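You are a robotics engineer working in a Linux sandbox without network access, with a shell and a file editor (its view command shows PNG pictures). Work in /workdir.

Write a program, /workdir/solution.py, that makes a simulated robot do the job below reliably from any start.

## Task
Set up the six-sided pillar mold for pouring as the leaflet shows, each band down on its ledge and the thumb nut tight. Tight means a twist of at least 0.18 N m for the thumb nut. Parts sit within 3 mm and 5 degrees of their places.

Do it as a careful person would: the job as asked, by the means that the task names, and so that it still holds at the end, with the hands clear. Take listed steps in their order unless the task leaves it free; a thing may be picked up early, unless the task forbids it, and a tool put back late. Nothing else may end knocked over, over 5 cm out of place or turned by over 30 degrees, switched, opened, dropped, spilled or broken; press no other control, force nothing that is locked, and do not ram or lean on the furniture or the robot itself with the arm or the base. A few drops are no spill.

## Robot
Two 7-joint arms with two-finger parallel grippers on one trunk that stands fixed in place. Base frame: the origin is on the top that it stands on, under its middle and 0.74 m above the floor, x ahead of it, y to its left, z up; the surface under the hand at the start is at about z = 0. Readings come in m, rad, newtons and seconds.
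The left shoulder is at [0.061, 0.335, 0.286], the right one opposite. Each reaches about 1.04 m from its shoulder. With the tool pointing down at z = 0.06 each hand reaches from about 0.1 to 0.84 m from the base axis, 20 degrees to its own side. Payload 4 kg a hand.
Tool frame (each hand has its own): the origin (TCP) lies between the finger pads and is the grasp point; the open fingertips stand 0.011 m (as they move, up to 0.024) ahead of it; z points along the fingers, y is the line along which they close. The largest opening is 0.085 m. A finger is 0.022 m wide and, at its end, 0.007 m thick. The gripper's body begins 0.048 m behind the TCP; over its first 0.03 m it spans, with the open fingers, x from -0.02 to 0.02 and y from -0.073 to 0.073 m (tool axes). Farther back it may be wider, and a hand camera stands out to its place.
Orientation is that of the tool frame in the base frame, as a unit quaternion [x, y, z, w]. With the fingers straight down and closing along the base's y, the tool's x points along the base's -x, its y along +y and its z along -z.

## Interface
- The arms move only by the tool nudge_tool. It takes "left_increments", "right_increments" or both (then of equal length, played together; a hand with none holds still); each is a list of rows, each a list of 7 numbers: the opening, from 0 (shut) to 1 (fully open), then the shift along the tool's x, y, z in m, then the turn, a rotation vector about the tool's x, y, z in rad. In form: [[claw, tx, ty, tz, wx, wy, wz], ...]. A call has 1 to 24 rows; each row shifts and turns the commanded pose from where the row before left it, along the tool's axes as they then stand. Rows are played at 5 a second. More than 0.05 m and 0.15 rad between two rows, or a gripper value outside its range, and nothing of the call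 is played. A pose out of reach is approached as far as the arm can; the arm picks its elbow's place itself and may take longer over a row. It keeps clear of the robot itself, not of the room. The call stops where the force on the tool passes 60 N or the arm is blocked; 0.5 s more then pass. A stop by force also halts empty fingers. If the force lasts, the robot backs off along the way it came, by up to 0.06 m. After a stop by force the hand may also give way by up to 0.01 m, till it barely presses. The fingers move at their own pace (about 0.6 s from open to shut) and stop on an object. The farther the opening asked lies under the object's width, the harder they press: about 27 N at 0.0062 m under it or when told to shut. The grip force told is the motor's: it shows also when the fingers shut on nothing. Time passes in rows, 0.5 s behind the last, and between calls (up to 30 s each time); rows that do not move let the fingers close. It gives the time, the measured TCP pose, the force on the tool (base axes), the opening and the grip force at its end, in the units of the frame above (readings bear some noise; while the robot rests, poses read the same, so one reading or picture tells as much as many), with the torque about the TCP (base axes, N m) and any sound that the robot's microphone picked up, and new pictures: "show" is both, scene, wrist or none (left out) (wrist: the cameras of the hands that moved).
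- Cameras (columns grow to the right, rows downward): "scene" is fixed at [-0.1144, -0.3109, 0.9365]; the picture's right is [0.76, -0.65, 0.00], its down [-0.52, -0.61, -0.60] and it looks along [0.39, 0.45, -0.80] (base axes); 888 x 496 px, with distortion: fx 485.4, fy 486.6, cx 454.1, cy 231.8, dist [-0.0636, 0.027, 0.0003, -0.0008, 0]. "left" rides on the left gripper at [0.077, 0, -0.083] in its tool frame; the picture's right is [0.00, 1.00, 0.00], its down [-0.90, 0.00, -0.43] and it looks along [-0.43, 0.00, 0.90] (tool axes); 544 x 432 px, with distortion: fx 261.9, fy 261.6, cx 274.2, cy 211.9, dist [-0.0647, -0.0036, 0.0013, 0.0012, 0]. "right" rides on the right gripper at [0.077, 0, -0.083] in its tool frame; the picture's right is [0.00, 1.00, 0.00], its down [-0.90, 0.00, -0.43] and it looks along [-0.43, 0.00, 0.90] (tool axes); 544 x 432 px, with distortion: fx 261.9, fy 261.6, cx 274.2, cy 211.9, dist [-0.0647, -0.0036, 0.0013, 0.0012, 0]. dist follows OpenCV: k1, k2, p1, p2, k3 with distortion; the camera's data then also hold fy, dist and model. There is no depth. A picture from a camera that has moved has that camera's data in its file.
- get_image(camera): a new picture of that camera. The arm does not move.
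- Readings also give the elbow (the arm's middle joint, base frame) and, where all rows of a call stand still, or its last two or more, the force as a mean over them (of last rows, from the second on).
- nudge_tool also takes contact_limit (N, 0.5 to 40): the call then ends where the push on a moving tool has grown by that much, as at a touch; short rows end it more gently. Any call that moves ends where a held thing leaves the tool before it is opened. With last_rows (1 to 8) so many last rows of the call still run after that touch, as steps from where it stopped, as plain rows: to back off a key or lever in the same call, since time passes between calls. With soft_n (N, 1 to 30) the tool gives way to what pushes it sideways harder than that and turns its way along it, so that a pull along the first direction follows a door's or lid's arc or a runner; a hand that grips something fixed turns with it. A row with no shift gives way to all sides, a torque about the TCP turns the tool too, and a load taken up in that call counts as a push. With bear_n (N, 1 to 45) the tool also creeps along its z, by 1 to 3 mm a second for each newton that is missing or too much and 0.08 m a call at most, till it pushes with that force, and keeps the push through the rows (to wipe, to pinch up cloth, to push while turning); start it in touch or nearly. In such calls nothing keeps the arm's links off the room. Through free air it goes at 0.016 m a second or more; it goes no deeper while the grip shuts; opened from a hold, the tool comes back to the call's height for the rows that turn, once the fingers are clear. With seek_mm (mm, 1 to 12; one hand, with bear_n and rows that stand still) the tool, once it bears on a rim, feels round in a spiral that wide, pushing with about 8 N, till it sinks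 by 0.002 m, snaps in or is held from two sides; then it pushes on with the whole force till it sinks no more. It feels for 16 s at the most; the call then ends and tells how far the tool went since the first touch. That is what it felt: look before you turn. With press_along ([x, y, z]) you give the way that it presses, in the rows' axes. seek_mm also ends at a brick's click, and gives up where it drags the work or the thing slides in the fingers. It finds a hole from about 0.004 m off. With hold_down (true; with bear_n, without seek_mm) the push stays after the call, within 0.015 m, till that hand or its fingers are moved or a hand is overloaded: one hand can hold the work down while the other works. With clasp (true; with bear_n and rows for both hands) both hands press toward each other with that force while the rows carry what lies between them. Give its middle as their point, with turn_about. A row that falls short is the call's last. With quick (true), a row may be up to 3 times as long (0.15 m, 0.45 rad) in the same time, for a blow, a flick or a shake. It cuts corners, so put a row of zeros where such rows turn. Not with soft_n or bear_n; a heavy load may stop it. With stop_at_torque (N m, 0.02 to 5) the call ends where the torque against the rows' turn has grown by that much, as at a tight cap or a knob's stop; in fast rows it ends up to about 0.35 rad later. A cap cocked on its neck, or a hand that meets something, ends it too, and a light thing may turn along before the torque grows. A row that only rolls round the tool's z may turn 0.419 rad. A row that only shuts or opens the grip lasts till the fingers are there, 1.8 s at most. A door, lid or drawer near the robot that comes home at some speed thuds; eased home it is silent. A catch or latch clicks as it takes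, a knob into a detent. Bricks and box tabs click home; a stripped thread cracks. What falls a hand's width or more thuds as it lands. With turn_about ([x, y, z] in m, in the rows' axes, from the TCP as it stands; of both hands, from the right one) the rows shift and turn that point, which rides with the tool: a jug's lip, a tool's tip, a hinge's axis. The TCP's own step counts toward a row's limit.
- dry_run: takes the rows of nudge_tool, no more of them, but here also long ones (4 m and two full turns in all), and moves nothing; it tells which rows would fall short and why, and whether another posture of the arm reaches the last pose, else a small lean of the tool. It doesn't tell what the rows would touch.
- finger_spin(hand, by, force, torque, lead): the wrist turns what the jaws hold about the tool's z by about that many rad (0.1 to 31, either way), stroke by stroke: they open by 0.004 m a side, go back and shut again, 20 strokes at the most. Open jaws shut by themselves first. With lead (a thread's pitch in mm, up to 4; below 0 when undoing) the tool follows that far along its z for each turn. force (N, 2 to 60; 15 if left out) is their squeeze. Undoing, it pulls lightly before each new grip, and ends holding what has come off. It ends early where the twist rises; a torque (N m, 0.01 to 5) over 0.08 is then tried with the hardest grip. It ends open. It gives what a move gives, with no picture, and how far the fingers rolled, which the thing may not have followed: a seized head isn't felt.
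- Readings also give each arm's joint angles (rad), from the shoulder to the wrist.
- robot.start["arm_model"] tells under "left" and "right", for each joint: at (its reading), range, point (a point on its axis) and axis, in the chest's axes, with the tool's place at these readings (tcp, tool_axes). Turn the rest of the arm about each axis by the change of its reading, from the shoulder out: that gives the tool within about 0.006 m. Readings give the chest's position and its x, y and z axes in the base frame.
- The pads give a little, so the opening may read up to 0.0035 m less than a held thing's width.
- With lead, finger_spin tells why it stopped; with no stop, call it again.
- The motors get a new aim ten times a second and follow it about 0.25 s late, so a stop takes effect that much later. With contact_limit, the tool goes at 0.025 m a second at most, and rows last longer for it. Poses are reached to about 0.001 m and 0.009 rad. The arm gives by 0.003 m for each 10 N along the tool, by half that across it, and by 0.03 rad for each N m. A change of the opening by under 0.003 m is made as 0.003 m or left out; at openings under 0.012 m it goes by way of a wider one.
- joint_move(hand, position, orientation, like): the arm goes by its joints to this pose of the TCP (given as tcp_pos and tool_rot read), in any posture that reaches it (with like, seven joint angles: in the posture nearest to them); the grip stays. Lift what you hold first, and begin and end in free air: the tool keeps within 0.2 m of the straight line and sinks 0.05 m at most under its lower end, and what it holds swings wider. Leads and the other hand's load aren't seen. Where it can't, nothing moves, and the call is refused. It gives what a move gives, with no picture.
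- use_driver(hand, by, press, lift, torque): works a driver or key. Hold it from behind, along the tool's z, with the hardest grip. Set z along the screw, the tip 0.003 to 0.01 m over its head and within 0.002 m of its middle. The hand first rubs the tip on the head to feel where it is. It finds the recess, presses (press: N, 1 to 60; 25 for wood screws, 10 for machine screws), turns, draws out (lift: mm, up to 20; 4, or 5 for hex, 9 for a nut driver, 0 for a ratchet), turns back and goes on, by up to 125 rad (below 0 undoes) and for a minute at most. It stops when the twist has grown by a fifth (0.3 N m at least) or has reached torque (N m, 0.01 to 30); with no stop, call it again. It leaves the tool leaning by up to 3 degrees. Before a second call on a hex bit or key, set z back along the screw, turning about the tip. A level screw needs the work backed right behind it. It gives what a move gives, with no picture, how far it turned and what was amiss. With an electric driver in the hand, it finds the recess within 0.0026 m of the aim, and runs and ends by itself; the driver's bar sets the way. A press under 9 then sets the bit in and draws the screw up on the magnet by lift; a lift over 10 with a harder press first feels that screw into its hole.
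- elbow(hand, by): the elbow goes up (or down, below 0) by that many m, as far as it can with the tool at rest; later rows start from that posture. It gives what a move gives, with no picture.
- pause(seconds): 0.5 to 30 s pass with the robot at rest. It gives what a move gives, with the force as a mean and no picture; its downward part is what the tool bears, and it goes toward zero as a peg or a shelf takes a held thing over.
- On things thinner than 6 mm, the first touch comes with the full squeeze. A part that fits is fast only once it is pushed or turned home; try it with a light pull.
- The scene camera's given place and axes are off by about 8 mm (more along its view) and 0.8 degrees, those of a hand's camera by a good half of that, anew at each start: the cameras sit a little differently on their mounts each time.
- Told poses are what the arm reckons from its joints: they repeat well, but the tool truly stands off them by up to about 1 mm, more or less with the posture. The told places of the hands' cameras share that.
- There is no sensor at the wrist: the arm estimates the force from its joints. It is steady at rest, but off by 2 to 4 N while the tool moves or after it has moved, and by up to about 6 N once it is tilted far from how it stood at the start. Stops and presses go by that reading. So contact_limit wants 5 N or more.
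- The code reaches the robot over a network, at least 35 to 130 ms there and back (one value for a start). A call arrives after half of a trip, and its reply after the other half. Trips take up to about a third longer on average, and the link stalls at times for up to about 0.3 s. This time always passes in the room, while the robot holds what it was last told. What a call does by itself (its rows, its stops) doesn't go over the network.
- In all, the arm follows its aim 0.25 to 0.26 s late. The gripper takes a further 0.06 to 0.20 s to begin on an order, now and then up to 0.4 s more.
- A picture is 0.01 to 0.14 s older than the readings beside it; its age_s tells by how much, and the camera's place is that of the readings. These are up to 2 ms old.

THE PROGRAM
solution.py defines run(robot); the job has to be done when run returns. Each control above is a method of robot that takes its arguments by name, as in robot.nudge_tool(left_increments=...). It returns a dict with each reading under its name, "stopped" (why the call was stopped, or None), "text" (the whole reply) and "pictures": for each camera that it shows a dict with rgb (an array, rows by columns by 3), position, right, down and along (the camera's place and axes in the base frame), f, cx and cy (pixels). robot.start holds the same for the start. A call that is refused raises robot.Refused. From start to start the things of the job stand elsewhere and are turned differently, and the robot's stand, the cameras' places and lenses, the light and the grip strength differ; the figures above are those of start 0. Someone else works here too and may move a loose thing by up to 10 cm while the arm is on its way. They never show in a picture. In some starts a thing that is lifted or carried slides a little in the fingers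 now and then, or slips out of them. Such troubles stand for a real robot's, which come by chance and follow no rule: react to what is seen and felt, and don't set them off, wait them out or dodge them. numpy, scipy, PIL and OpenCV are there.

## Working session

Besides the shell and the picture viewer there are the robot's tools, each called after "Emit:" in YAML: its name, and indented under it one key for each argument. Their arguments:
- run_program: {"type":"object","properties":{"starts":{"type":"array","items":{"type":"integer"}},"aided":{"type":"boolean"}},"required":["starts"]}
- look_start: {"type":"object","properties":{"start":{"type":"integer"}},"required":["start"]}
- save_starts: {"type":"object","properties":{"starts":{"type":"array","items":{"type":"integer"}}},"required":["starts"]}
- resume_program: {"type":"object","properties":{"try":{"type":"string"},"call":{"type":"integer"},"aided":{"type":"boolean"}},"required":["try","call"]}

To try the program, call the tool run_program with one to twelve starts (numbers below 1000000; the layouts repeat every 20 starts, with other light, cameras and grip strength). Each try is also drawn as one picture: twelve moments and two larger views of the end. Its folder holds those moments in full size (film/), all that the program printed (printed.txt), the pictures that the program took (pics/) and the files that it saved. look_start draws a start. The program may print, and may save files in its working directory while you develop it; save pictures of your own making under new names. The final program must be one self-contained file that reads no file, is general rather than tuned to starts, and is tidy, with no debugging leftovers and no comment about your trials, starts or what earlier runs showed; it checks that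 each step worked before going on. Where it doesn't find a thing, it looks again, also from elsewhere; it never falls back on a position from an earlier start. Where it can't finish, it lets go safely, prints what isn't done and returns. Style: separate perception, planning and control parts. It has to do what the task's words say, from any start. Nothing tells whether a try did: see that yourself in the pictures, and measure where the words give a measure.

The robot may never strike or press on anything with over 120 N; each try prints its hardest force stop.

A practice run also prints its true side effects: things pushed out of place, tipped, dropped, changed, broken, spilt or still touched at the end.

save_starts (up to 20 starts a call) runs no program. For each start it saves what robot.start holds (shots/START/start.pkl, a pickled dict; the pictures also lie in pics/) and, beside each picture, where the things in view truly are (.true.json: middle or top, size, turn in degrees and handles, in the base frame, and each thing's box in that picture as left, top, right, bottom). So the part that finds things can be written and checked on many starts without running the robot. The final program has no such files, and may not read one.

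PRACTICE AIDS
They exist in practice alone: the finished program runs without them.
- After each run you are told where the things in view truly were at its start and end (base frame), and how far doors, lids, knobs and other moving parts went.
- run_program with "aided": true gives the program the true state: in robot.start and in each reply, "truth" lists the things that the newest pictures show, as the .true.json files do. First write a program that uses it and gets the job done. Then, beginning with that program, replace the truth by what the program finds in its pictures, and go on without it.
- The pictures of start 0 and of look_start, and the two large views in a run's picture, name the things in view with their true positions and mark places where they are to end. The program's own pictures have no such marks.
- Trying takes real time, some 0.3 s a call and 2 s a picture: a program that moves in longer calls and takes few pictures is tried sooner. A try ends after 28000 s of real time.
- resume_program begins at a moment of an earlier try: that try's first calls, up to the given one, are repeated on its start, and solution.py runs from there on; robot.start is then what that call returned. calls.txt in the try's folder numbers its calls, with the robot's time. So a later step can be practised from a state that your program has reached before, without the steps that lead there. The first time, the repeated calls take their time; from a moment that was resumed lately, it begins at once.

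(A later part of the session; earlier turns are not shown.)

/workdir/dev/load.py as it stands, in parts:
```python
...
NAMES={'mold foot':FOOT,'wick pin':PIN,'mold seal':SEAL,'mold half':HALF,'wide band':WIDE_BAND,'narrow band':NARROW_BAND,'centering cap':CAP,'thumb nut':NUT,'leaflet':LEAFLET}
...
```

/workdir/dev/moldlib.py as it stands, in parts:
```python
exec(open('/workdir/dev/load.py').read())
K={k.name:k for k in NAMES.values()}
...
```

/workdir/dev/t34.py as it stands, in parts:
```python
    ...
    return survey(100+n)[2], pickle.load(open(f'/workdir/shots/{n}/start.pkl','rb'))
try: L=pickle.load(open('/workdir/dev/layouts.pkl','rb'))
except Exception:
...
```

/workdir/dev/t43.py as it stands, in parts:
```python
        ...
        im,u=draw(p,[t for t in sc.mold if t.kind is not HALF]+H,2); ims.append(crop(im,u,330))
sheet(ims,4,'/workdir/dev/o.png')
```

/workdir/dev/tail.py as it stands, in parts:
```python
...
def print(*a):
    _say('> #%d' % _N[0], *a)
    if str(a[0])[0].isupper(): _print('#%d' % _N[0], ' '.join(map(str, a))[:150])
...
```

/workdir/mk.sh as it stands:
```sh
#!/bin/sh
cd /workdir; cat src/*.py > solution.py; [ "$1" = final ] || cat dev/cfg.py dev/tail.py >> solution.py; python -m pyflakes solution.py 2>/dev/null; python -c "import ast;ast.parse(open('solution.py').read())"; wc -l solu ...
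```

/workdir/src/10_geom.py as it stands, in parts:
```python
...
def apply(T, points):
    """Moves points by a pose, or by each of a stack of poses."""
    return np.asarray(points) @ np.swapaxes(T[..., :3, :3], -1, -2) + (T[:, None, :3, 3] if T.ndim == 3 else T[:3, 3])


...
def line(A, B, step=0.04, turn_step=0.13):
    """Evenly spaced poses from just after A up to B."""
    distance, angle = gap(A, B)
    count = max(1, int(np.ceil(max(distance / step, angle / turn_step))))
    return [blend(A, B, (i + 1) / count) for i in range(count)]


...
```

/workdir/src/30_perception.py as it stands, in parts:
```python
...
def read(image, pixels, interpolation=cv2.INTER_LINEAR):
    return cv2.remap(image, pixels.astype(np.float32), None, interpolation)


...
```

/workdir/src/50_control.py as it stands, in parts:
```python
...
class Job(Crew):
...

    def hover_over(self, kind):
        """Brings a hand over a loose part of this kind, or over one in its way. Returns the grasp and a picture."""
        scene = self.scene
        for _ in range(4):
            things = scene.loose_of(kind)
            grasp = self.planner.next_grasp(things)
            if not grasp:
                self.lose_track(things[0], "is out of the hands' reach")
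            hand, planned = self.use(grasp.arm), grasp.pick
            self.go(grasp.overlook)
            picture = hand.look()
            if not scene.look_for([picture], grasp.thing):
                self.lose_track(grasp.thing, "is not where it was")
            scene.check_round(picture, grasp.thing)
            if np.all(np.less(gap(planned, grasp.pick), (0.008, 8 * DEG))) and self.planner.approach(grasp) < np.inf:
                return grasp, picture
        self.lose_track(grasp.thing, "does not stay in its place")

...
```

Emit:
resume_program:
  try: "051_start237"
  call: 404
  aided: true

```text
start 237: the program ran to its end; ended at 1243 s after 139 calls; force stops 0; side effects: none; picture: runs/053_start237/film.png
truly, at the start (base frame, m): mold foot middle [0.362, 0.013, 0.015], turned -22.0 degrees; wick pin middle [0.377, 0.42, 0.064], turned 175.0 degrees; mold seal middle [0.193, 0.236, 0.012], turned 74.0 degrees; mold half middle [0.376, 0.237, 0.055], turned 87.0 degrees; mold half middle [0.188, 0.132, 0.055], turned 137.0 degrees; wide band middle [0.183, 0.032, 0.008], turned -81.0 degrees; narrow band middle [0.195, -0.154, 0.008], turned -48.0 degrees; centering cap middle [0.306, 0.186, 0.008], turned -3.0 degrees; thumb nut middle [0.347, -0.15, 0.01], turned 81.0 degrees; leaflet middle [0.579, -0.021, 0.133], turned -88.0 degrees
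truly, at the end (base frame, m): mold foot middle [0.362, 0.013, 0.015], turned -22.0 degrees; wick pin middle [0.362, 0.013, 0.078], turned 98.0 degrees; mold seal middle [0.362, 0.013, 0.029], turned 98.0 degrees; mold half middle [0.371, 0.002, 0.075], turned -141.0 degrees; mold half middle [0.353, 0.024, 0.075], turned 39.0 degrees; wide band middle [0.215, 0.013, 0.008], turned -72.0 degrees; narrow band middle [0.088, -0.099, 0.008], turned 69.0 degrees; centering cap middle [0.306, 0.186, 0.008], turned -3.0 degrees; thumb nut middle [0.347, -0.15, 0.01], turned 81.0 degrees
#6 Setback: the mold half is held up over the mold.
Traceback (most recent call last):
  File "solution.py", line 2464, in run
    try: job.run()
         ~~~~~~~^^
  File "solution.py", line 1966, in run
    self.build()
    ~~~~~~~~~~^^
  File "solution.py", line 1981, in build
    self.next_move(ORDER[step])
    ~~~~~~~~~~~~~~^^^^^^^^^^^^^
  File "solution.py", line 2435, in _b
    if len(self.scene.built) > _UNTIL: raise KeyError('end of test')
                                       ^^^^^^^^^^^^^^^^^^^^^^^^^^^^^
KeyError: 'end of test'
```

```bash
cd /workdir; grep -v 'track foot\|grip 0' runs/053_start237/log.txt | cut -c1-200
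```

```text
   #2 joints left [ 3.056 -0.59   1.772  1.662  0.586  1.384 -2.026]
   #3 load mold half True agr 0.51 open 0.0027 drift [0. 0. 0.] [0. 0. 0.]
   #6 feel left [-0.3  1.3 19.3] F [ 1.2  0.6 -0.4]
> #6 Setback: the mold half is held up over the mold.
   #9 posture left [ 1.95  -0.522  0.99   1.655  0.531  1.297 -1.749] [0.428 0.17  0.445]
   #10 posture left [ 0.941 -0.398  0.457  1.777  0.436  1.002 -1.414] [0.453 0.276 0.5  ]
   #11 posture left [-0.01  -0.25  -0.005  1.902  0.358  0.695 -1.089] [0.49  0.4   0.463]
   #16 load mold half True agr 0.60 open 0.0027 drift [0.7 0.4 4.6] [-0.3  0.5  0.4]
   #21 feel left [0.3 0.1 3.7] F [1.3 1.4 7. ]
   #23 set down [ 0.23  -0.165  0.055] 0 [0. 1. 0.]
   #30 found mold half 3  [(array([ 0.231, -0.165,  0.055]), 0)]
   #34 found in mold mold half (array([0.359, 0.021, 0.081]), 9)
   #34 grasp ('left', 'mold half', array([0.   , 0.003, 0.095]), False, 0.004, array([-51.,   8.,  -6.]), array([0.374, 0.01 , 0.132]))
   #36 track mold half True [359.6  12. ] 38.5 agr 0.49
   #39 track mold half True [359.7  12. ] 38.2 agr 0.50
   #39 track mold half True [359.7  12. ] 38.3 agr 0.52
   #44 feel left [-0.8  0.3 -0.3] F [1.4 0.9 2. ]
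   #51 load mold half True agr 0.50 open 0.0553 drift [0. 0. 0.] [0. 0. 0.]
   #53 load mold half True agr 0.48 open 0.0553 drift [-0.4 -0.1  0.1] [ 0.1 -0.2  0. ]
   #58 feel left [0.2 0.3 3.1] F [0.9 0.7 5.2]
   #60 set down [ 0.366 -0.27   0.055] 0 [-0. -0. -1.]
   #67 found mold half 3  [(array([ 0.367, -0.27 ,  0.055]), 0)]
   #67 grasp ('left', 'mold half', array([0.   , 0.022, 0.101]), True, 0.004, array([ 0.,  0., -0.]), array([ 0.231, -0.158,  0.118]))
   #69 track mold half True [ 230.4 -179.2] -0.2 agr 0.60
   #72 track mold half True [ 230.2 -179.4] 0.0 agr 0.59
   #72 track mold half True [ 230.3 -179.3] -0.0 agr 0.61
   #77 feel left [-0.1  0.6 -0.6] F [1.8 1.2 0.6]
   #84 load mold half True agr 0.63 open 0.0027 drift [0. 0. 0.] [0. 0. 0.]
   #86 load mold half True agr 0.57 open 0.0027 drift [ 0.1 -0.2 -0.3] [ 0.1 -0.1 -0.3]
   #88 feel left [0.3 0.4 0. ] F [ 0.7 -1.5  0. ]
   #89 load mold half True agr 0.57 open 0.0027 drift [ 0.2 -0.2 -0.5] [ 0.1 -0.1 -0.2]
   #94 feel left [-0.2 -0.4 -0.5] F [-0.4  0.5  0.8]
   #95 feel left [-0.  -0.5  0.1] F [-0.9  1.3 -0.4]
   #96 feel left [ 0.3 -0.2  3. ] F [-2.5 -0.2  7.7]
> #102 mold half: [ 0.4 -0.1  0.7] mm [ 0.  -0.  -0.1]
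   #102 grasp ('right', 'mold half', array([0.   , 0.022, 0.101]), True, 0.004, array([-89.,   0.,  -0.]), array([ 0.359, -0.27 ,  0.118]))
   #105 track mold half True [ 382.3 -269.1] 90.6 agr 0.50
   #108 track mold half True [ 382.2 -269. ] 90.7 agr 0.52
   #108 track mold half True [ 382.2 -269. ] 90.7 agr 0.53
   #113 feel left [0.1 0.1 0.3] F [-1.1  0.3  0. ]
   #120 load mold half True agr 0.51 open 0.0027 drift [0. 0. 0.] [0. 0. 0.]
   #122 load mold half True agr 0.43 open 0.0027 drift [ 0.3  0.1 -0. ] [-0.1  0.1  0.3]
   #124 feel left [ 0.5 -0.3 -0.2] F [-0.1  0.   0.1]
   #125 load mold half True agr 0.49 open 0.0027 drift [ 0.2  0.3 -0.4] [-0.2 -0.  -0. ]
   #130 feel left [ 0.3  0.1 -0.5] F [-0.7 -0.4  0.1]
   #131 feel left [-0.   0.3  0.1] F [ 0.  -0.2 -1.3]
   #132 feel left [1.  0.3 4.3] F [-0.6  0.4  8.6]
> #138 mold half: [-0.5 -0.2  2. ] mm [-0.1  0.2  0.3]
peak MB 176 cpu 61.857459
```

```bash
cd /workdir; echo '_DROPS = {}; _UNTIL = 9; _SEED = 0; _STATE = None' > dev/cfg.py; ./mk.sh; awk 'length>120' src/*.py; cat dev/sum.sh
```

```text
2491 solution.py
#!/bin/sh
for d in /workdir/runs/$1*; do echo "== $d"; grep -E "found|set down|^> #[0-9]+ [A-Z]|SOUND|stopped:" $d/log.txt | grep -v "finger_spin stopped" | sed 's/np.float64//g; s/array//g' | cut -c1-${2:-170}; done
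```

Emit:
run_program:
  starts: [325,326,327,328,329,330,331,332]

```text
start 325: the program ran to its end; ended at 915 s after 453 calls; force stops 0; side effects: none; picture: runs/054_start325/film.png
truly, at the start (base frame, m): mold foot middle [0.176, -0.157, 0.015], turned 30.0 degrees; wick pin middle [0.453, -0.04, 0.064], turned 71.0 degrees; mold seal middle [0.343, 0.035, 0.012], turned -110.0 degrees; mold half middle [0.438, -0.186, 0.055], turned -19.0 degrees; mold half middle [0.285, 0.133, 0.055], turned -31.0 degrees; wide band middle [0.675, 0.06, 0.008], turned 132.0 degrees; narrow band middle [0.558, 0.03, 0.008], turned -21.0 degrees; centering cap middle [0.558, -0.123, 0.008], turned 50.0 degrees; thumb nut middle [0.784, -0.09, 0.01], turned 16.0 degrees; leaflet middle [0.535, 0.276, 0.133], turned 0.0 degrees
truly, at the end (base frame, m): mold foot middle [0.176, -0.157, 0.015], turned 30.0 degrees; mold half middle [0.168, -0.169, 0.075], turned 149.0 degrees; mold half middle [0.183, -0.145, 0.075], turned -31.0 degrees; wide band middle [0.176, -0.157, 0.05], turned 29.0 degrees; narrow band middle [0.176, -0.157, 0.104], turned -31.0 degrees; centering cap middle [0.176, -0.157, 0.127], turned 29.0 degrees; thumb nut middle [0.176, -0.157, 0.145], turned 14.0 degrees; pillar candle middle [0.33, 0.79, 0.211], turned 114.0 degrees; fall candle middle [0.292, 0.585, 0.084], turned 9.0 degrees; pillar candle middle [0.44, 0.79, 0.196], turned -50.0 degrees; fall candle middle [0.15, 0.588, 0.084], turned -8.0 degrees; pillar candle middle [0.55, 0.79, 0.181], turned -130.0 degrees; display riser middle [0.505, 0.79, 0.088], turned 0.0 degrees
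#315 Setback: the left hand was stopped: stopped in row 10 (left hand): the held thing left the tool; the commanded pose is now the measured one.
#316 Setback: the centering cap is not in the hand.
#446 Twist on the nut: 0.36 N m.
#453 The mold is set up.

start 326: the program ran to its end; ended at 798 s after 368 calls; force stops 1, the hardest at 60 N; side effects: none; picture: runs/054_start326/film.png
truly, at the start (base frame, m): mold foot middle [0.548, -0.172, 0.015], turned -54.0 degrees; wick pin middle [0.346, -0.17, 0.064], turned 143.0 degrees; mold seal middle [0.376, 0.087, 0.012], turned -176.0 degrees; mold half middle [0.264, 0.015, 0.055], turned -33.0 degrees; mold half middle [0.273, 0.097, 0.055], turned 173.0 degrees; wide band middle [0.541, 0.081, 0.008], turned -167.0 degrees; narrow band middle [0.687, -0.01, 0.008], turned -118.0 degrees; centering cap middle [0.373, 0.003, 0.008], turned 108.0 degrees; thumb nut middle [0.687, -0.172, 0.01], turned 132.0 degrees; leaflet middle [0.495, 0.265, 0.133], turned -1.0 degrees
truly, at the end (base frame, m): mold foot middle [0.548, -0.172, 0.015], turned -54.0 degrees; wick pin middle [0.548, -0.172, 0.078], turned 63.0 degrees; mold seal middle [0.548, -0.172, 0.029], turned 124.0 degrees; mold half middle [0.56, -0.164, 0.075], turned -55.0 degrees; mold half middle [0.536, -0.18, 0.075], turned 125.0 degrees; wide band middle [0.548, -0.172, 0.05], turned 125.0 degrees; narrow band middle [0.548, -0.172, 0.104], turned -55.0 degrees; centering cap middle [0.548, -0.172, 0.127], turned 125.0 degrees; thumb nut middle [0.548, -0.172, 0.145], turned 180.0 degrees; pillar candle middle [0.33, 0.79, 0.211], turned 114.0 degrees; fall candle middle [0.292, 0.585, 0.084], turned 9.0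 degrees; fall candle middle [0.434, 0.587, 0.084], turned -6.0 degrees; pillar candle middle [0.44, 0.79, 0.196], turned -50.0 degrees; fall candle middle [0.15, 0.588, 0.084], turned -8.0 degrees; fall candle middle [0.576, 0.585, 0.084], turned 0.0 degrees; pillar candle middle [0.55, 0.79, 0.181], turned -130.0 degrees
#229 Setback: the wide band does not show between the fingers.
#361 Twist on the nut: 0.31 N m.
#368 The mold is set up.

start 327: the program ran to its end; ended at 913 s after 414 calls; force stops 0; side effects: none; picture: runs/054_start327/film.png
truly, at the start (base frame, m): mold foot middle [0.199, 0.222, 0.015], turned -172.0 degrees; wick pin middle [0.292, 0.341, 0.064], turned -88.0 degrees; mold seal middle [0.275, 0.485, 0.012], turned -97.0 degrees; mold half middle [0.385, 0.275, 0.055], turned 105.0 degrees; mold half middle [0.463, 0.332, 0.055], turned -43.0 degrees; wide band middle [0.26, 0.03, 0.008], turned 172.0 degrees; narrow band middle [0.185, -0.059, 0.008], turned -170.0 degrees; centering cap middle [0.391, 0.171, 0.008], turned -157.0 degrees; thumb nut middle [0.384, -0.11, 0.01], turned -136.0 degrees; leaflet middle [0.573, 0.059, 0.133], turned -92.0 degrees
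truly, at the end (base frame, m): mold foot middle [0.199, 0.222, 0.015], turned -172.0 degrees; wick pin middle [0.199, 0.222, 0.078], turned -55.0 degrees; mold half middle [0.201, 0.207, 0.075], turned -173.0 degrees; mold half middle [0.198, 0.236, 0.075], turned 7.0 degrees; wide band middle [0.199, 0.222, 0.05], turned -173.0 degrees; narrow band middle [0.199, 0.222, 0.104], turned -173.0 degrees; centering cap middle [0.199, 0.221, 0.127], turned -173.0 degrees; thumb nut middle [0.199, 0.222, 0.145], turned -105.0 degrees
#405 Twist on the nut: 0.34 N m.
#414 The mold is set up.

start 328: the program ran to its end; ended at 885 s after 405 calls; force stops 0; side effects: none; picture: runs/054_start328/film.png
truly, at the start (base frame, m): mold foot middle [0.244, -0.095, 0.015], turned 86.0 degrees; wick pin middle [0.065, 0.139, 0.064], turned -151.0 degrees; mold seal middle [0.108, 0.036, 0.012], turned 154.0 degrees; mold half middle [0.338, 0.053, 0.055], turned -164.0 degrees; mold half middle [0.249, 0.062, 0.055], turned 107.0 degrees; wide band middle [0.179, -0.37, 0.008], turned -143.0 degrees; narrow band middle [0.184, -0.258, 0.008], turned 175.0 degrees; centering cap middle [0.301, -0.387, 0.008], turned -50.0 degrees; thumb nut middle [0.087, -0.052, 0.01], turned 93.0 degrees; leaflet middle [0.5, -0.099, 0.133], turned -91.0 degrees; fall candle middle [0.826, -0.46, 0.084], turned -86.0 degrees; fall candle middle [0.837, -0.034, 0.084], turned -96.0 degrees; fall candle middle [0.835, 0.108, 0.084], turned -81.0 degrees; fall candle middle [0.835, -0.318, 0.084], turned -83.0 degrees; fall candle middle [0.835, -0.176, 0.084], turned -90.0 degrees; fall candle middle [0.838, 0.25, 0.084], turned -98.0 degrees
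truly, at the end (base frame, m): mold foot middle [0.245, -0.095, 0.015], turned 86.0 degrees; mold half middle [0.25, -0.108, 0.075], turned -156.0 degrees; mold half middle [0.239, -0.082, 0.075], turned 24.0 degrees; wide band middle [0.244, -0.095, 0.05], turned -35.0 degrees; narrow band middle [0.244, -0.095, 0.104], turned -156.0 degrees; centering cap middle [0.245, -0.095, 0.127], turned 24.0 degrees; thumb nut middle [0.244, -0.095, 0.145], turned 115.0 degrees
#398 Twist on the nut: 0.33 N m.
#405 The mold is set up.

start 329: the program ran to its end; ended at 1191 s after 558 calls; force stops 0; side effects: none; picture: runs/054_start329/film.png
truly, at the start (base frame, m): mold foot middle [0.361, -0.003, 0.015], turned 15.0 degrees; wick pin middle [0.211, 0.071, 0.064], turned 43.0 degrees; mold seal middle [0.226, -0.041, 0.012], turned 86.0 degrees; mold half middle [0.187, 0.169, 0.055], turned -139.0 degrees; mold half middle [0.456, 0.239, 0.055], turned 7.0 degrees; wide band middle [0.258, -0.374, 0.008], turned -112.0 degrees; narrow band middle [0.238, -0.211, 0.008], turned -119.0 degrees; centering cap middle [0.398, -0.364, 0.008], turned 24.0 degrees; thumb nut middle [0.36, -0.225, 0.01], turned 44.0 degrees; leaflet middle [0.607, -0.077, 0.133], turned -96.0 degrees
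truly, at the end (base frame, m): mold foot middle [0.361, -0.003, 0.015], turned 15.0 degrees; mold half middle [0.365, -0.017, 0.075], turned -166.0 degrees; mold half middle [0.358, 0.011, 0.075], turned 14.0 degrees; wide band middle [0.361, -0.003, 0.05], turned -106.0 degrees; narrow band middle [0.361, -0.004, 0.104], turned -106.0 degrees; centering cap middle [0.362, -0.003, 0.127], turned -106.0 degrees; thumb nut middle [0.361, -0.003, 0.145], turned 60.0 degrees
#321 Setback: the right hand was stopped: stopped in row 22 (right hand): the held thing left the tool; the commanded pose is now the measured one.
#322 Setback: the centering cap is not in the hand.
#390 Setback: the centering cap is not in the hand.
#550 Twist on the nut: 0.38 N m.
#558 The mold is set up.

start 330: the program ran to its end; ended at 794 s after 383 calls; force stops 0; side effects: none; picture: runs/054_start330/film.png
truly, at the start (base frame, m): mold foot middle [0.19, -0.077, 0.015], turned -85.0 degrees; wick pin middle [0.436, 0.091, 0.064], turned 94.0 degrees; mold seal middle [0.181, 0.15, 0.012], turned 29.0 degrees; mold half middle [0.322, 0.216, 0.055], turned -110.0 degrees; mold half middle [0.208, 0.294, 0.055], turned 118.0 degrees; wide band middle [0.343, -0.415, 0.008], turned 113.0 degrees; narrow band middle [0.404, -0.233, 0.008], turned 44.0 degrees; centering cap middle [0.423, -0.069, 0.008], turned 110.0 degrees; thumb nut middle [0.305, 0.059, 0.01], turned -69.0 degrees; leaflet middle [0.607, -0.003, 0.133], turned -94.0 degrees
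truly, at the end (base frame, m): mold foot middle [0.19, -0.077, 0.015], turned -85.0 degrees; wick pin middle [0.19, -0.077, 0.078], turned -28.0 degrees; mold seal middle [0.19, -0.077, 0.029], turned -87.0 degrees; mold half middle [0.197, -0.064, 0.075], turned -27.0 degrees; mold half middle [0.184, -0.09, 0.075], turned 153.0 degrees; wide band middle [0.19, -0.077, 0.05], turned -146.0 degrees; narrow band middle [0.19, -0.077, 0.104], turned -26.0 degrees; centering cap middle [0.19, -0.077, 0.127], turned 153.0 degrees; thumb nut middle [0.19, -0.077, 0.145], turned -70.0 degrees
#228 Setback: the wide band does not show between the fingers.
#374 Twist on the nut: 0.29 N m.
#383 The mold is set up.

start 331: the program ran to its end; ended at 1048 s after 440 calls; force stops 0; side effects: none; picture: runs/054_start331/film.png
truly, at the start (base frame, m): mold foot middle [0.537, -0.048, 0.015], turned -4.0 degrees; wick pin middle [0.713, 0.176, 0.064], turned -154.0 degrees; mold seal middle [0.807, 0.062, 0.012], turned -122.0 degrees; mold half middle [0.605, 0.228, 0.055], turned 34.0 degrees; mold half middle [0.542, 0.108, 0.055], turned 154.0 degrees; wide band middle [0.412, 0.275, 0.008], turned 81.0 degrees; narrow band middle [0.41, 0.106, 0.008], turned 19.0 degrees; centering cap middle [0.192, -0.039, 0.008], turned 67.0 degrees; thumb nut middle [0.137, 0.039, 0.01], turned -47.0 degrees; leaflet middle [0.621, -0.241, 0.133], turned 176.0 degrees
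truly, at the end (base frame, m): mold foot middle [0.537, -0.048, 0.015], turned -4.0 degrees; wick pin middle [0.537, -0.048, 0.078], turned 113.0 degrees; mold half middle [0.549, -0.056, 0.075], turned -125.0 degrees; mold half middle [0.526, -0.04, 0.075], turned 55.0 degrees; wide band middle [0.537, -0.048, 0.05], turned 115.0 degrees; narrow band middle [0.537, -0.048, 0.104], turned 115.0 degrees; centering cap middle [0.538, -0.048, 0.127], turned 116.0 degrees; thumb nut middle [0.537, -0.048, 0.145], turned -86.0 degrees; fall candle middle [0.282, -0.585, 0.084], turned -173.0 degrees; fall candle middle [0.424, -0.585, 0.084], turned -180.0 degrees; pillar candle middle [0.45, -0.79, 0.181], turned 50.0 degrees; fall candle middle [0.14, -0.577, 0.084], turned -176.0 degrees; fall candle middle [0.566, -0.587, 0.084], turned 174.0 degrees; pillar candle middle [0.56, -0.79, 0.196], turned 130.0 degrees; display riser middle [0.495, -0.79, 0.088], turned -180.0 degrees
#190 Setback: the left hand was stopped: stopped in row 4 (left hand): the held thing left the tool; the commanded pose is now the measured one.
#192 Setback: the mold half is not in the hand.
#432 Twist on the nut: 0.25 N m.
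#440 The mold is set up.

start 332: the program ran to its end; ended at 904 s after 442 calls; force stops 0; side effects: none; picture: runs/054_start332/film.png
truly, at the start (base frame, m): mold foot middle [0.315, 0.08, 0.015], turned 166.0 degrees; wick pin middle [0.138, 0.248, 0.064], turned -85.0 degrees; mold seal middle [0.392, 0.248, 0.012], turned -110.0 degrees; mold half middle [0.459, 0.07, 0.055], turned 115.0 degrees; mold half middle [0.307, 0.378, 0.055], turned -51.0 degrees; wide band middle [0.264, 0.281, 0.008], turned -13.0 degrees; narrow band middle [0.262, -0.183, 0.008], turned 153.0 degrees; centering cap middle [0.463, -0.156, 0.008], turned -105.0 degrees; thumb nut middle [0.295, -0.311, 0.01], turned 149.0 degrees; leaflet middle [0.617, 0.099, 0.133], turned -89.0 degrees
truly, at the end (base frame, m): mold foot middle [0.315, 0.08, 0.015], turned 166.0 degrees; wick pin middle [0.315, 0.08, 0.078], turned -77.0 degrees; mold half middle [0.305, 0.09, 0.075], turned 45.0 degrees; mold half middle [0.325, 0.07, 0.075], turned -135.0 degrees; wide band middle [0.315, 0.08, 0.05], turned 105.0 degrees; narrow band middle [0.314, 0.08, 0.104], turned 165.0 degrees; centering cap middle [0.314, 0.08, 0.127], turned -76.0 degrees; thumb nut middle [0.315, 0.08, 0.145], turned 54.0 degrees
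#267 Setback: the narrow band is not in the hand.
#416 Twist on the nut: 0.09 N m.
#434 Twist on the nut: 0.30 N m.
#442 The mold is set up.
```

```bash
cd /workdir; rng(){ awk -F'#' -v a=$2 -v b=$3 '{split($2,x," "); if (x[1]+0>=a && x[1]+0<=b) print}' runs/$1/log.txt | cut -c1-230; }; echo 326; grep -n 'limit' runs/054_start326/log.txt | cut -c1-250; rng 054_start326 215 262; echo 330; rng 054_start330 215 250; echo 332; rng 054_start332 385 442; echo; grep -c joints runs/054*/log.txt; grep posture runs/054*/log.txt; grep -h twist runs/054_start331/log.txt
```

```text
326
39:   #144 nudge_tool stopped: stopped in row 12 (left hand): the force on the tool passed its limit at 60 N (the readings are from after the stop); the commanded pose is now the measured one [-2.3  2.6  4.7]
   #216 feel left [-1.3  0.  -0.7] F [-0.7 -0.5  0.4]
   #217 feel left [0.3 0.1 0.2] F [-0.6  0.2 -0.3]
   #218 feel left [ 0.5 -0.1  3.9] F [-0.8  0.4  6.9]
   #219 grip 0.0136 -> 0.0141 F 0.1
   #224 track foot True [ 547.4 -172.5] 6.2 agr 0.61
> #224 mold half: [0.4 0.6 1.2] mm [ 0.1  0.1 -0.3]
   #224 grasp ('right', 'wide band', array([0.   , 0.   , 0.009]), True, 0.004, array([73., -0., -0.]), array([0.542, 0.082, 0.023]))
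   #226 track wide band True [540.9  81.2] 13.4 agr 0.84
   #227 grip 0.0830 -> 0.0851 F 0.1
   #229 track wide band False [540.9  81.2] 13.4 agr -0.00
> #229 Setback: the wide band does not show between the fingers.
   #230 grasp ('right', 'wide band', array([0.   , 0.   , 0.009]), True, 0.004, array([73.,  0., -0.]), array([0.541, 0.081, 0.023]))
   #232 track thumb nut False [ 687.9 -172.6] -4.5 agr 0.00
   #232 grasp ('right', 'wide band', array([0.   , 0.   , 0.009]), True, 0.004, array([75.,  0., -0.]), array([ 0.576, -0.001,  0.023]))
   #234 track wide band True [575.1  -0.3] 14.6 agr 0.85
   #234 track thumb nut False [ 687.9 -172.6] -4.5 agr 0.00
   #235 grip 0.0830 -> 0.0851 F 0.1
   #237 track wide band True [575.3  -1.3] 14.8 agr 0.86
   #237 track wide band True [575.4  -1.2] 14.7 agr 0.87
   #239 feel left [ 0.4 -0.3 -0.7] F [ 0.5 -0.9  1.4]
   #242 grip 0.0000 -> 0.0593 F 26.0
   #244 load wide band True agr 0.84 open 0.0593 drift [0. 0. 0.] [0. 0. 0.]
   #246 load wide band True agr 0.81 open 0.0593 drift [ 0.1  0.  -0.1] [-0.1  0.1  0. ]
   #246 track foot True [ 548.2 -172.4] 6.3 agr 0.70
   #251 feel left [ 0.7  0.2 -0.7] F [-0.3  1.4  1.4]
   #252 load wide band True agr 0.81 open 0.0593 drift [ 0.1  0.  -0.1] [-0.1  0.2  0. ]
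   #252 track foot True [ 548.  -172.3] 6.4 agr 0.69
   #257 feel left [ 0.1  0.1 -0.4] F [-1.  -0.3  1. ]
   #258 grip 0.0808 -> 0.0811 F 0.1
330
   #216 feel left [0.4 0.4 3.8] F [-2.  -0.5 11.3]
   #217 grip 0.0136 -> 0.0139 F 0.2
   #222 track foot True [190.7 -77.5] -25.2 agr 0.60
> #222 mold half: [0.3 0.2 0.6] mm [ 0.2  0.  -0. ]
   #222 grasp ('right', 'wide band', array([0.   , 0.   , 0.009]), True, 0.004, array([-127.,    0.,   -0.]), array([ 0.343, -0.417,  0.023]))
   #225 track wide band True [ 342.8 -415. ] 53.1 agr 0.83
   #226 grip 0.0830 -> 0.0848 F 0.0
   #228 track wide band False [ 342.8 -415. ] 53.1 agr 0.07
> #228 Setback: the wide band does not show between the fingers.
   #229 grasp ('right', 'wide band', array([0.   , 0.   , 0.009]), True, 0.004, array([53.,  0.,  0.]), array([ 0.343, -0.415,  0.023]))
   #232 track narrow band False [ 404.4 -234.4] 44.0 agr 0.00
   #232 grasp ('right', 'wide band', array([0.   , 0.   , 0.009]), True, 0.004, array([-127.,    0.,   -0.]), array([ 0.335, -0.357,  0.023]))
   #235 track wide band True [ 335.4 -357.9] 54.2 agr 0.83
   #236 grip 0.0830 -> 0.0848 F 0.1
   #238 track wide band True [ 336. -357.] 53.9 agr 0.86
   #238 track wide band True [ 336. -357.] 53.9 agr 0.87
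   #243 feel left [-0.   0.6 -0.8] F [-0.1  0.1  1.2]
   #246 grip 0.0000 -> 0.0591 F 27.6
   #248 load wide band True agr 0.82 open 0.0591 drift [0. 0. 0.] [0. 0. 0.]
   #250 load wide band True agr 0.77 open 0.0591 drift [ 0.   0.  -0.1] [-0.1  0.1  0. ]
   #250 track foot True [190.8 -77.9] -25.3 agr 0.66
332
   #387 feel left [-0.2  0.   1.9] F [0.1 0.1 4.2]
   #390 finger_spin stopped: the grip shut on nothing [ 0.8 -0.8 -0.3]
   #391 grip 0.0436 -> 0.0441 F 0.0
   #393 grip 0.0000 -> 0.0000 F 26.7
   #395 grip 0.0436 -> 0.0441 F 0.1
   #395 twist -0.06
   #396 grip 0.0000 -> 0.0000 F 26.2
   #398 grip 0.0436 -> 0.0433 F 0.0
   #398 twist -0.03
   #399 grip 0.0000 -> 0.0000 F 26.5
   #401 grip 0.0436 -> 0.0437 F 0.1
   #401 twist -0.01
   #402 grip 0.0000 -> 0.0000 F 17.7
   #404 grip 0.0436 -> 0.0441 F 0.1
   #404 twist -0.02
   #405 grip 0.0000 -> 0.0000 F 26.4
   #407 grip 0.0436 -> 0.0441 F 0.0
   #407 twist 0.03
   #408 grip 0.0000 -> 0.0000 F 26.2
   #410 grip 0.0436 -> 0.0437 F 0.1
   #410 twist 0.01
   #411 grip 0.0000 -> 0.0000 F 26.0
   #413 grip 0.0436 -> 0.0437 F 0.1
   #413 twist 0.01
   #414 grip 0.0000 -> 0.0000 F 26.8
   #416 grip 0.0436 -> 0.0443 F 0.1
   #416 twist 0.09
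> #416 Twist on the nut: 0.09 N m.
   #417 grip 0.0436 -> 0.0443 F 0.1
   #424 track foot True [314.7  80.1] -14.0 agr 0.67
> #424 thumb nut: [0.7 0.5 2.1] mm [-0.   0.1  0.9]
   #427 grip 0.0520 -> 0.0517 F 0.0
   #428 feel left [-0.3  0.7  0.4] F [2.2 1.1 1. ]
   #429 finger_spin stopped: the twist at the wrist rose to the torque asked for [ 2.5 -1.7 -1.8]
   #430 grip 0.0436 -> 0.0441 F 0.1
   #432 grip 0.0000 -> 0.0275 F 32.9
   #434 grip 0.0436 -> 0.0437 F 0.0
   #434 twist 0.30
> #434 Twist on the nut: 0.30 N m.
   #435 grip 0.0520 -> 0.0527 F 0.1
   #441 track foot True [315.   79.8] -13.9 agr 0.67
> #441 thumb nut: [-0.1  0.1  0.8] mm [ 0.1  0.4 -1.4]
> #442 The mold is set up.

runs/054_start325/log.txt:0
runs/054_start326/log.txt:0
runs/054_start327/log.txt:0
runs/054_start328/log.txt:0
runs/054_start329/log.txt:0
runs/054_start330/log.txt:0
runs/054_start331/log.txt:1
runs/054_start332/log.txt:0
runs/054_start331/log.txt:   #244 posture left [ 1.175  0.613  0.99   1.342  2.41  -1.447 -1.297] [ 0.453 -0.033  0.284]
runs/054_start331/log.txt:   #245 posture left [ 0.574  0.183  0.482  1.616  1.93  -1.073 -1.04 ] [0.536 0.007 0.488]
runs/054_start331/log.txt:   #246 posture left [ 0.023 -0.25   0.019  1.899  1.447 -0.7   -0.775] [0.507 0.132 0.675]
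   #427 finger_spin stopped: the twist at the wrist rose to the torque asked for [ 0.4 -0.6  0.8]
   #432 twist 0.25
```

```bash
cd /workdir; rng(){ awk -F'#' -v a=$2 -v b=$3 '{split($2,x," "); if (x[1]+0>=a && x[1]+0<=b) print}' runs/$1/log.txt | cut -c1-230; }; echo 326; rng 054_start326 112 160;  echo 332; rng 054_start332 362 391; echo 331;  rng 054_start331 236 248; rng 054_start331 418 440; grep -h "bear" runs/05[014]*/log.txt runs/048*/log.txt | awk '{print $3,$4}' | sort | uniq -c; grep -l 'passed its limit' runs/0[345]*/log.txt
```

```text
326
   #112 load seal True agr 0.74 open 0.0391 drift [-0.   0.1  0.1] [ 0.1  0.7 -0. ]
   #112 track foot True [ 548.  -172.5] 6.2 agr 0.73
   #117 feel left [0.6 0.1 6.8] F [-2.5 -1.  10.2]
   #118 grip 0.0594 -> 0.0597 F 0.0
   #121 track foot True [ 548.1 -172.2] 6.5 agr 0.57
   #122 grip 0.0125 -> 0.0127 F 0.2
   #134 track foot True [ 547.8 -172.1] 6.3 agr 0.62
   #135 grip 0.0125 -> 0.0127 F 0.0
   #142 bear (25, 0.0012) z 0.0777 [-8.   9.7 24.7]
   #143 bear (32, 0.0018) z 0.0757 [-6.3  8.8 26.5]
   #144 nudge_tool stopped: stopped in row 12 (left hand): the force on the tool passed its limit at 60 N (the readings are from after the stop); the commanded pose is now the measured one [-2.3  2.6  4.7]
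   #144 bear (40, 0.0022) z 0.0678 [-2.3  2.6  4.7]
   #150 track foot True [ 548.2 -172.2] 6.3 agr 0.70
> #150 seal: [-0.7  0.3 -0.4] mm [0.8 1.2 0.6]
   #150 grasp ('right', 'mold half', array([0.   , 0.022, 0.101]), True, 0.004, array([-7.,  0.,  0.]), array([0.272, 0.09 , 0.118]))
   #154 track mold half True [274.3 111.7] 173.2 agr 0.62
   #155 grip 0.0270 -> 0.0272 F 0.0
   #157 track mold half True [273.9 111.8] 173.1 agr 0.61
   #157 track mold half True [274.1 111.8] 173.1 agr 0.64
332
   #363 track thumb nut True [ 295.6 -311.4] 0.5 agr 0.75
   #364 grip 0.0520 -> 0.0521 F 0.0
   #366 track thumb nut True [ 294.5 -311.6] -4.8 agr 0.82
   #366 track thumb nut True [ 294.6 -311.6] -9.1 agr 0.86
   #371 feel left [-0.4 -0.1  0.2] F [0.6 0.  1. ]
   #374 grip 0.0000 -> 0.0275 F 32.7
   #376 load thumb nut True agr 0.74 open 0.0275 drift [0. 0. 0.] [0. 0. 0.]
   #378 load thumb nut True agr 0.67 open 0.0275 drift [ 0.2  0.1 -0.4] [-0.1 -0.4 -0.2]
   #378 track foot True [314.8  79.9] -13.9 agr 0.73
   #381 feel left [ 0.1 -0.  -0. ] F [-0.1 -2.4 -0.4]
   #382 load thumb nut True agr 0.69 open 0.0275 drift [ 0.3  0.2 -0.5] [-0.2 -0.2 -0.3]
   #382 track foot True [314.5  80.3] -14.2 agr 0.72
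   #387 feel left [-0.2  0.   1.9] F [0.1 0.1 4.2]
   #390 finger_spin stopped: the grip shut on nothing [ 0.8 -0.8 -0.3]
   #391 grip 0.0436 -> 0.0441 F 0.0
331
   #240 feel left [ 0.2 -0.3  3.5] F [-0.5 -1.1  5.5]
   #241 grip 0.0818 -> 0.0824 F 0.0
   #242 set down [ 0.357 -0.017  0.055] 0 [-119.   46.    0.]
   #244 posture left [ 1.175  0.613  0.99   1.342  2.41  -1.447 -1.297] [ 0.453 -0.033  0.284]
   #245 posture left [ 0.574  0.183  0.482  1.616  1.93  -1.073 -1.04 ] [0.536 0.007 0.488]
   #246 posture left [ 0.023 -0.25   0.019  1.899  1.447 -0.7   -0.775] [0.507 0.132 0.675]
   #418 feel left [-0.2 -0.1  0.7] F [ 0.2 -0.2  0.3]
   #419 load thumb nut True agr 0.68 open 0.0274 drift [ 0.8  0.1 -0.6] [-0.1  0.9  0.1]
   #419 track foot True [537.6 -48. ] -3.8 agr 0.69
   #424 feel left [0.1 0.1 2.4] F [-0.9 -2.   6.6]
   #427 finger_spin stopped: the twist at the wrist rose to the torque asked for [ 0.4 -0.6  0.8]
   #428 grip 0.0436 -> 0.0439 F 0.0
   #430 grip 0.0000 -> 0.0277 F 38.7
   #432 grip 0.0436 -> 0.0432 F 0.0
   #432 twist 0.25
> #432 Twist on the nut: 0.25 N m.
   #433 grip 0.0436 -> 0.0432 F 0.1
   #438 track foot True [537.9 -48.2] -3.7 agr 0.65
> #438 thumb nut: [0.2 0.1 1. ] mm [ 0.1 -0.5  1.4]
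> #440 The mold is set up.
      3 (18, 0.0005)
     30 (25, 0.0012)
     16 (32, 0.0018)
      9 (40, 0.0022)
      1 (45, 0.0022)
runs/050_start231/log.txt
runs/051_start237/log.txt
runs/054_start326/log.txt
```

```bash
cd /workdir; export OMP_NUM_THREADS=1; cat > dev/t50.py <<'E'
# kinematic dry run of the plan on perturbed layouts: first last
exec(open('/workdir/dev/load.py').read())
import json
def truth(n):
    L=[]
    for f in glob.glob(f'/workdir/shots/{n}/pics/*.true.json'):
        d=json.load(open(f)); L+=d if isinstance(d,list) else d.get('things',d)
    return L
print(truth(0)[:2])
E
python dev/t50.py | cut -c1-900; ls shots; python - <<'E'
import glob,pickle,numpy as np
exec(open('/workdir/dev/load.py').read())
out={}
for f in sorted(glob.glob('/workdir/runs/0[345]*/shots.pkl'))[::-1]:
    n=int(f.split('start')[1].split('/')[0])%20
    if n in out: continue
    S=pickle.load(open(f,'rb'))
    s=next((s for s in S if 'hover_over' in s['tag'] and len(s['scene'])==10),None)
    if s and s['call']<90: out[n]=[(a,T) for a,T,h in s['scene']]
print(sorted(out)); pickle.dump(out,open('/workdir/dev/layouts.pkl','wb'))
im=np.full((4*330,5*330,3),255,np.uint8); K={k.name:k for k in NAMES.values()}
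for n,L in out.items():
    o=np.array([(n%5)*330+165,(n//5)*330+290])
    P=lambda p:tuple(int(v) for v in o+np.array([-p[1],-p[0]])*290)
    cv2.circle(im,P((0,0)),14,(0,0,0),1); cv2.putText(im,str(n),tuple(o+(-150,-260)),0,0.6,(0,0,0))
    for a,T in L:
        if a=='leaflet': cv2.line(im,P(apply(T,(-.21,-.0965,0))),P(apply(T,(.21,-.0965,0))),(0,0,255),2)
        else: cv2.circle(im,P(T[:3,3]),20 if a=='foot' else 8,(200,0,0),1); cv2.putText(im,a.split()[-1][0] if 'band' not in a else a[0].upper(),P(T[:3,3]+(-.012,.012,0)),0,0.4,(0,0,0))
cv2.imwrite('/workdir/dev/o.png',im)
E
```

```text
[{'name': 'mold foot', 'centre': [0.355, 0.058, 0.015], 'size': [0.143, 0.124, 0.03], 'yaw': -83.0, 'tilt': 0, 'foot_top_z': [0.0, 0.03], 'box': [474, 243, 533, 298]}, {'name': 'wick pin', 'centre': [0.26, 0.389, 0.064], 'size': [0.055, 0.047, 0.128], 'yaw': -117.0, 'tilt': 0, 'foot_top_z': [0.0, 0.128], 'box': [374, 170, 394, 214]}]
0
1
10
11
12
13
14
15
16
17
18
19
2
3
4
5
6
7
8
9
[0, 1, 2, 3, 4, 5, 6, 7, 8, 9, 10, 11, 12, 13, 14, 15, 16, 17, 18, 19]
```

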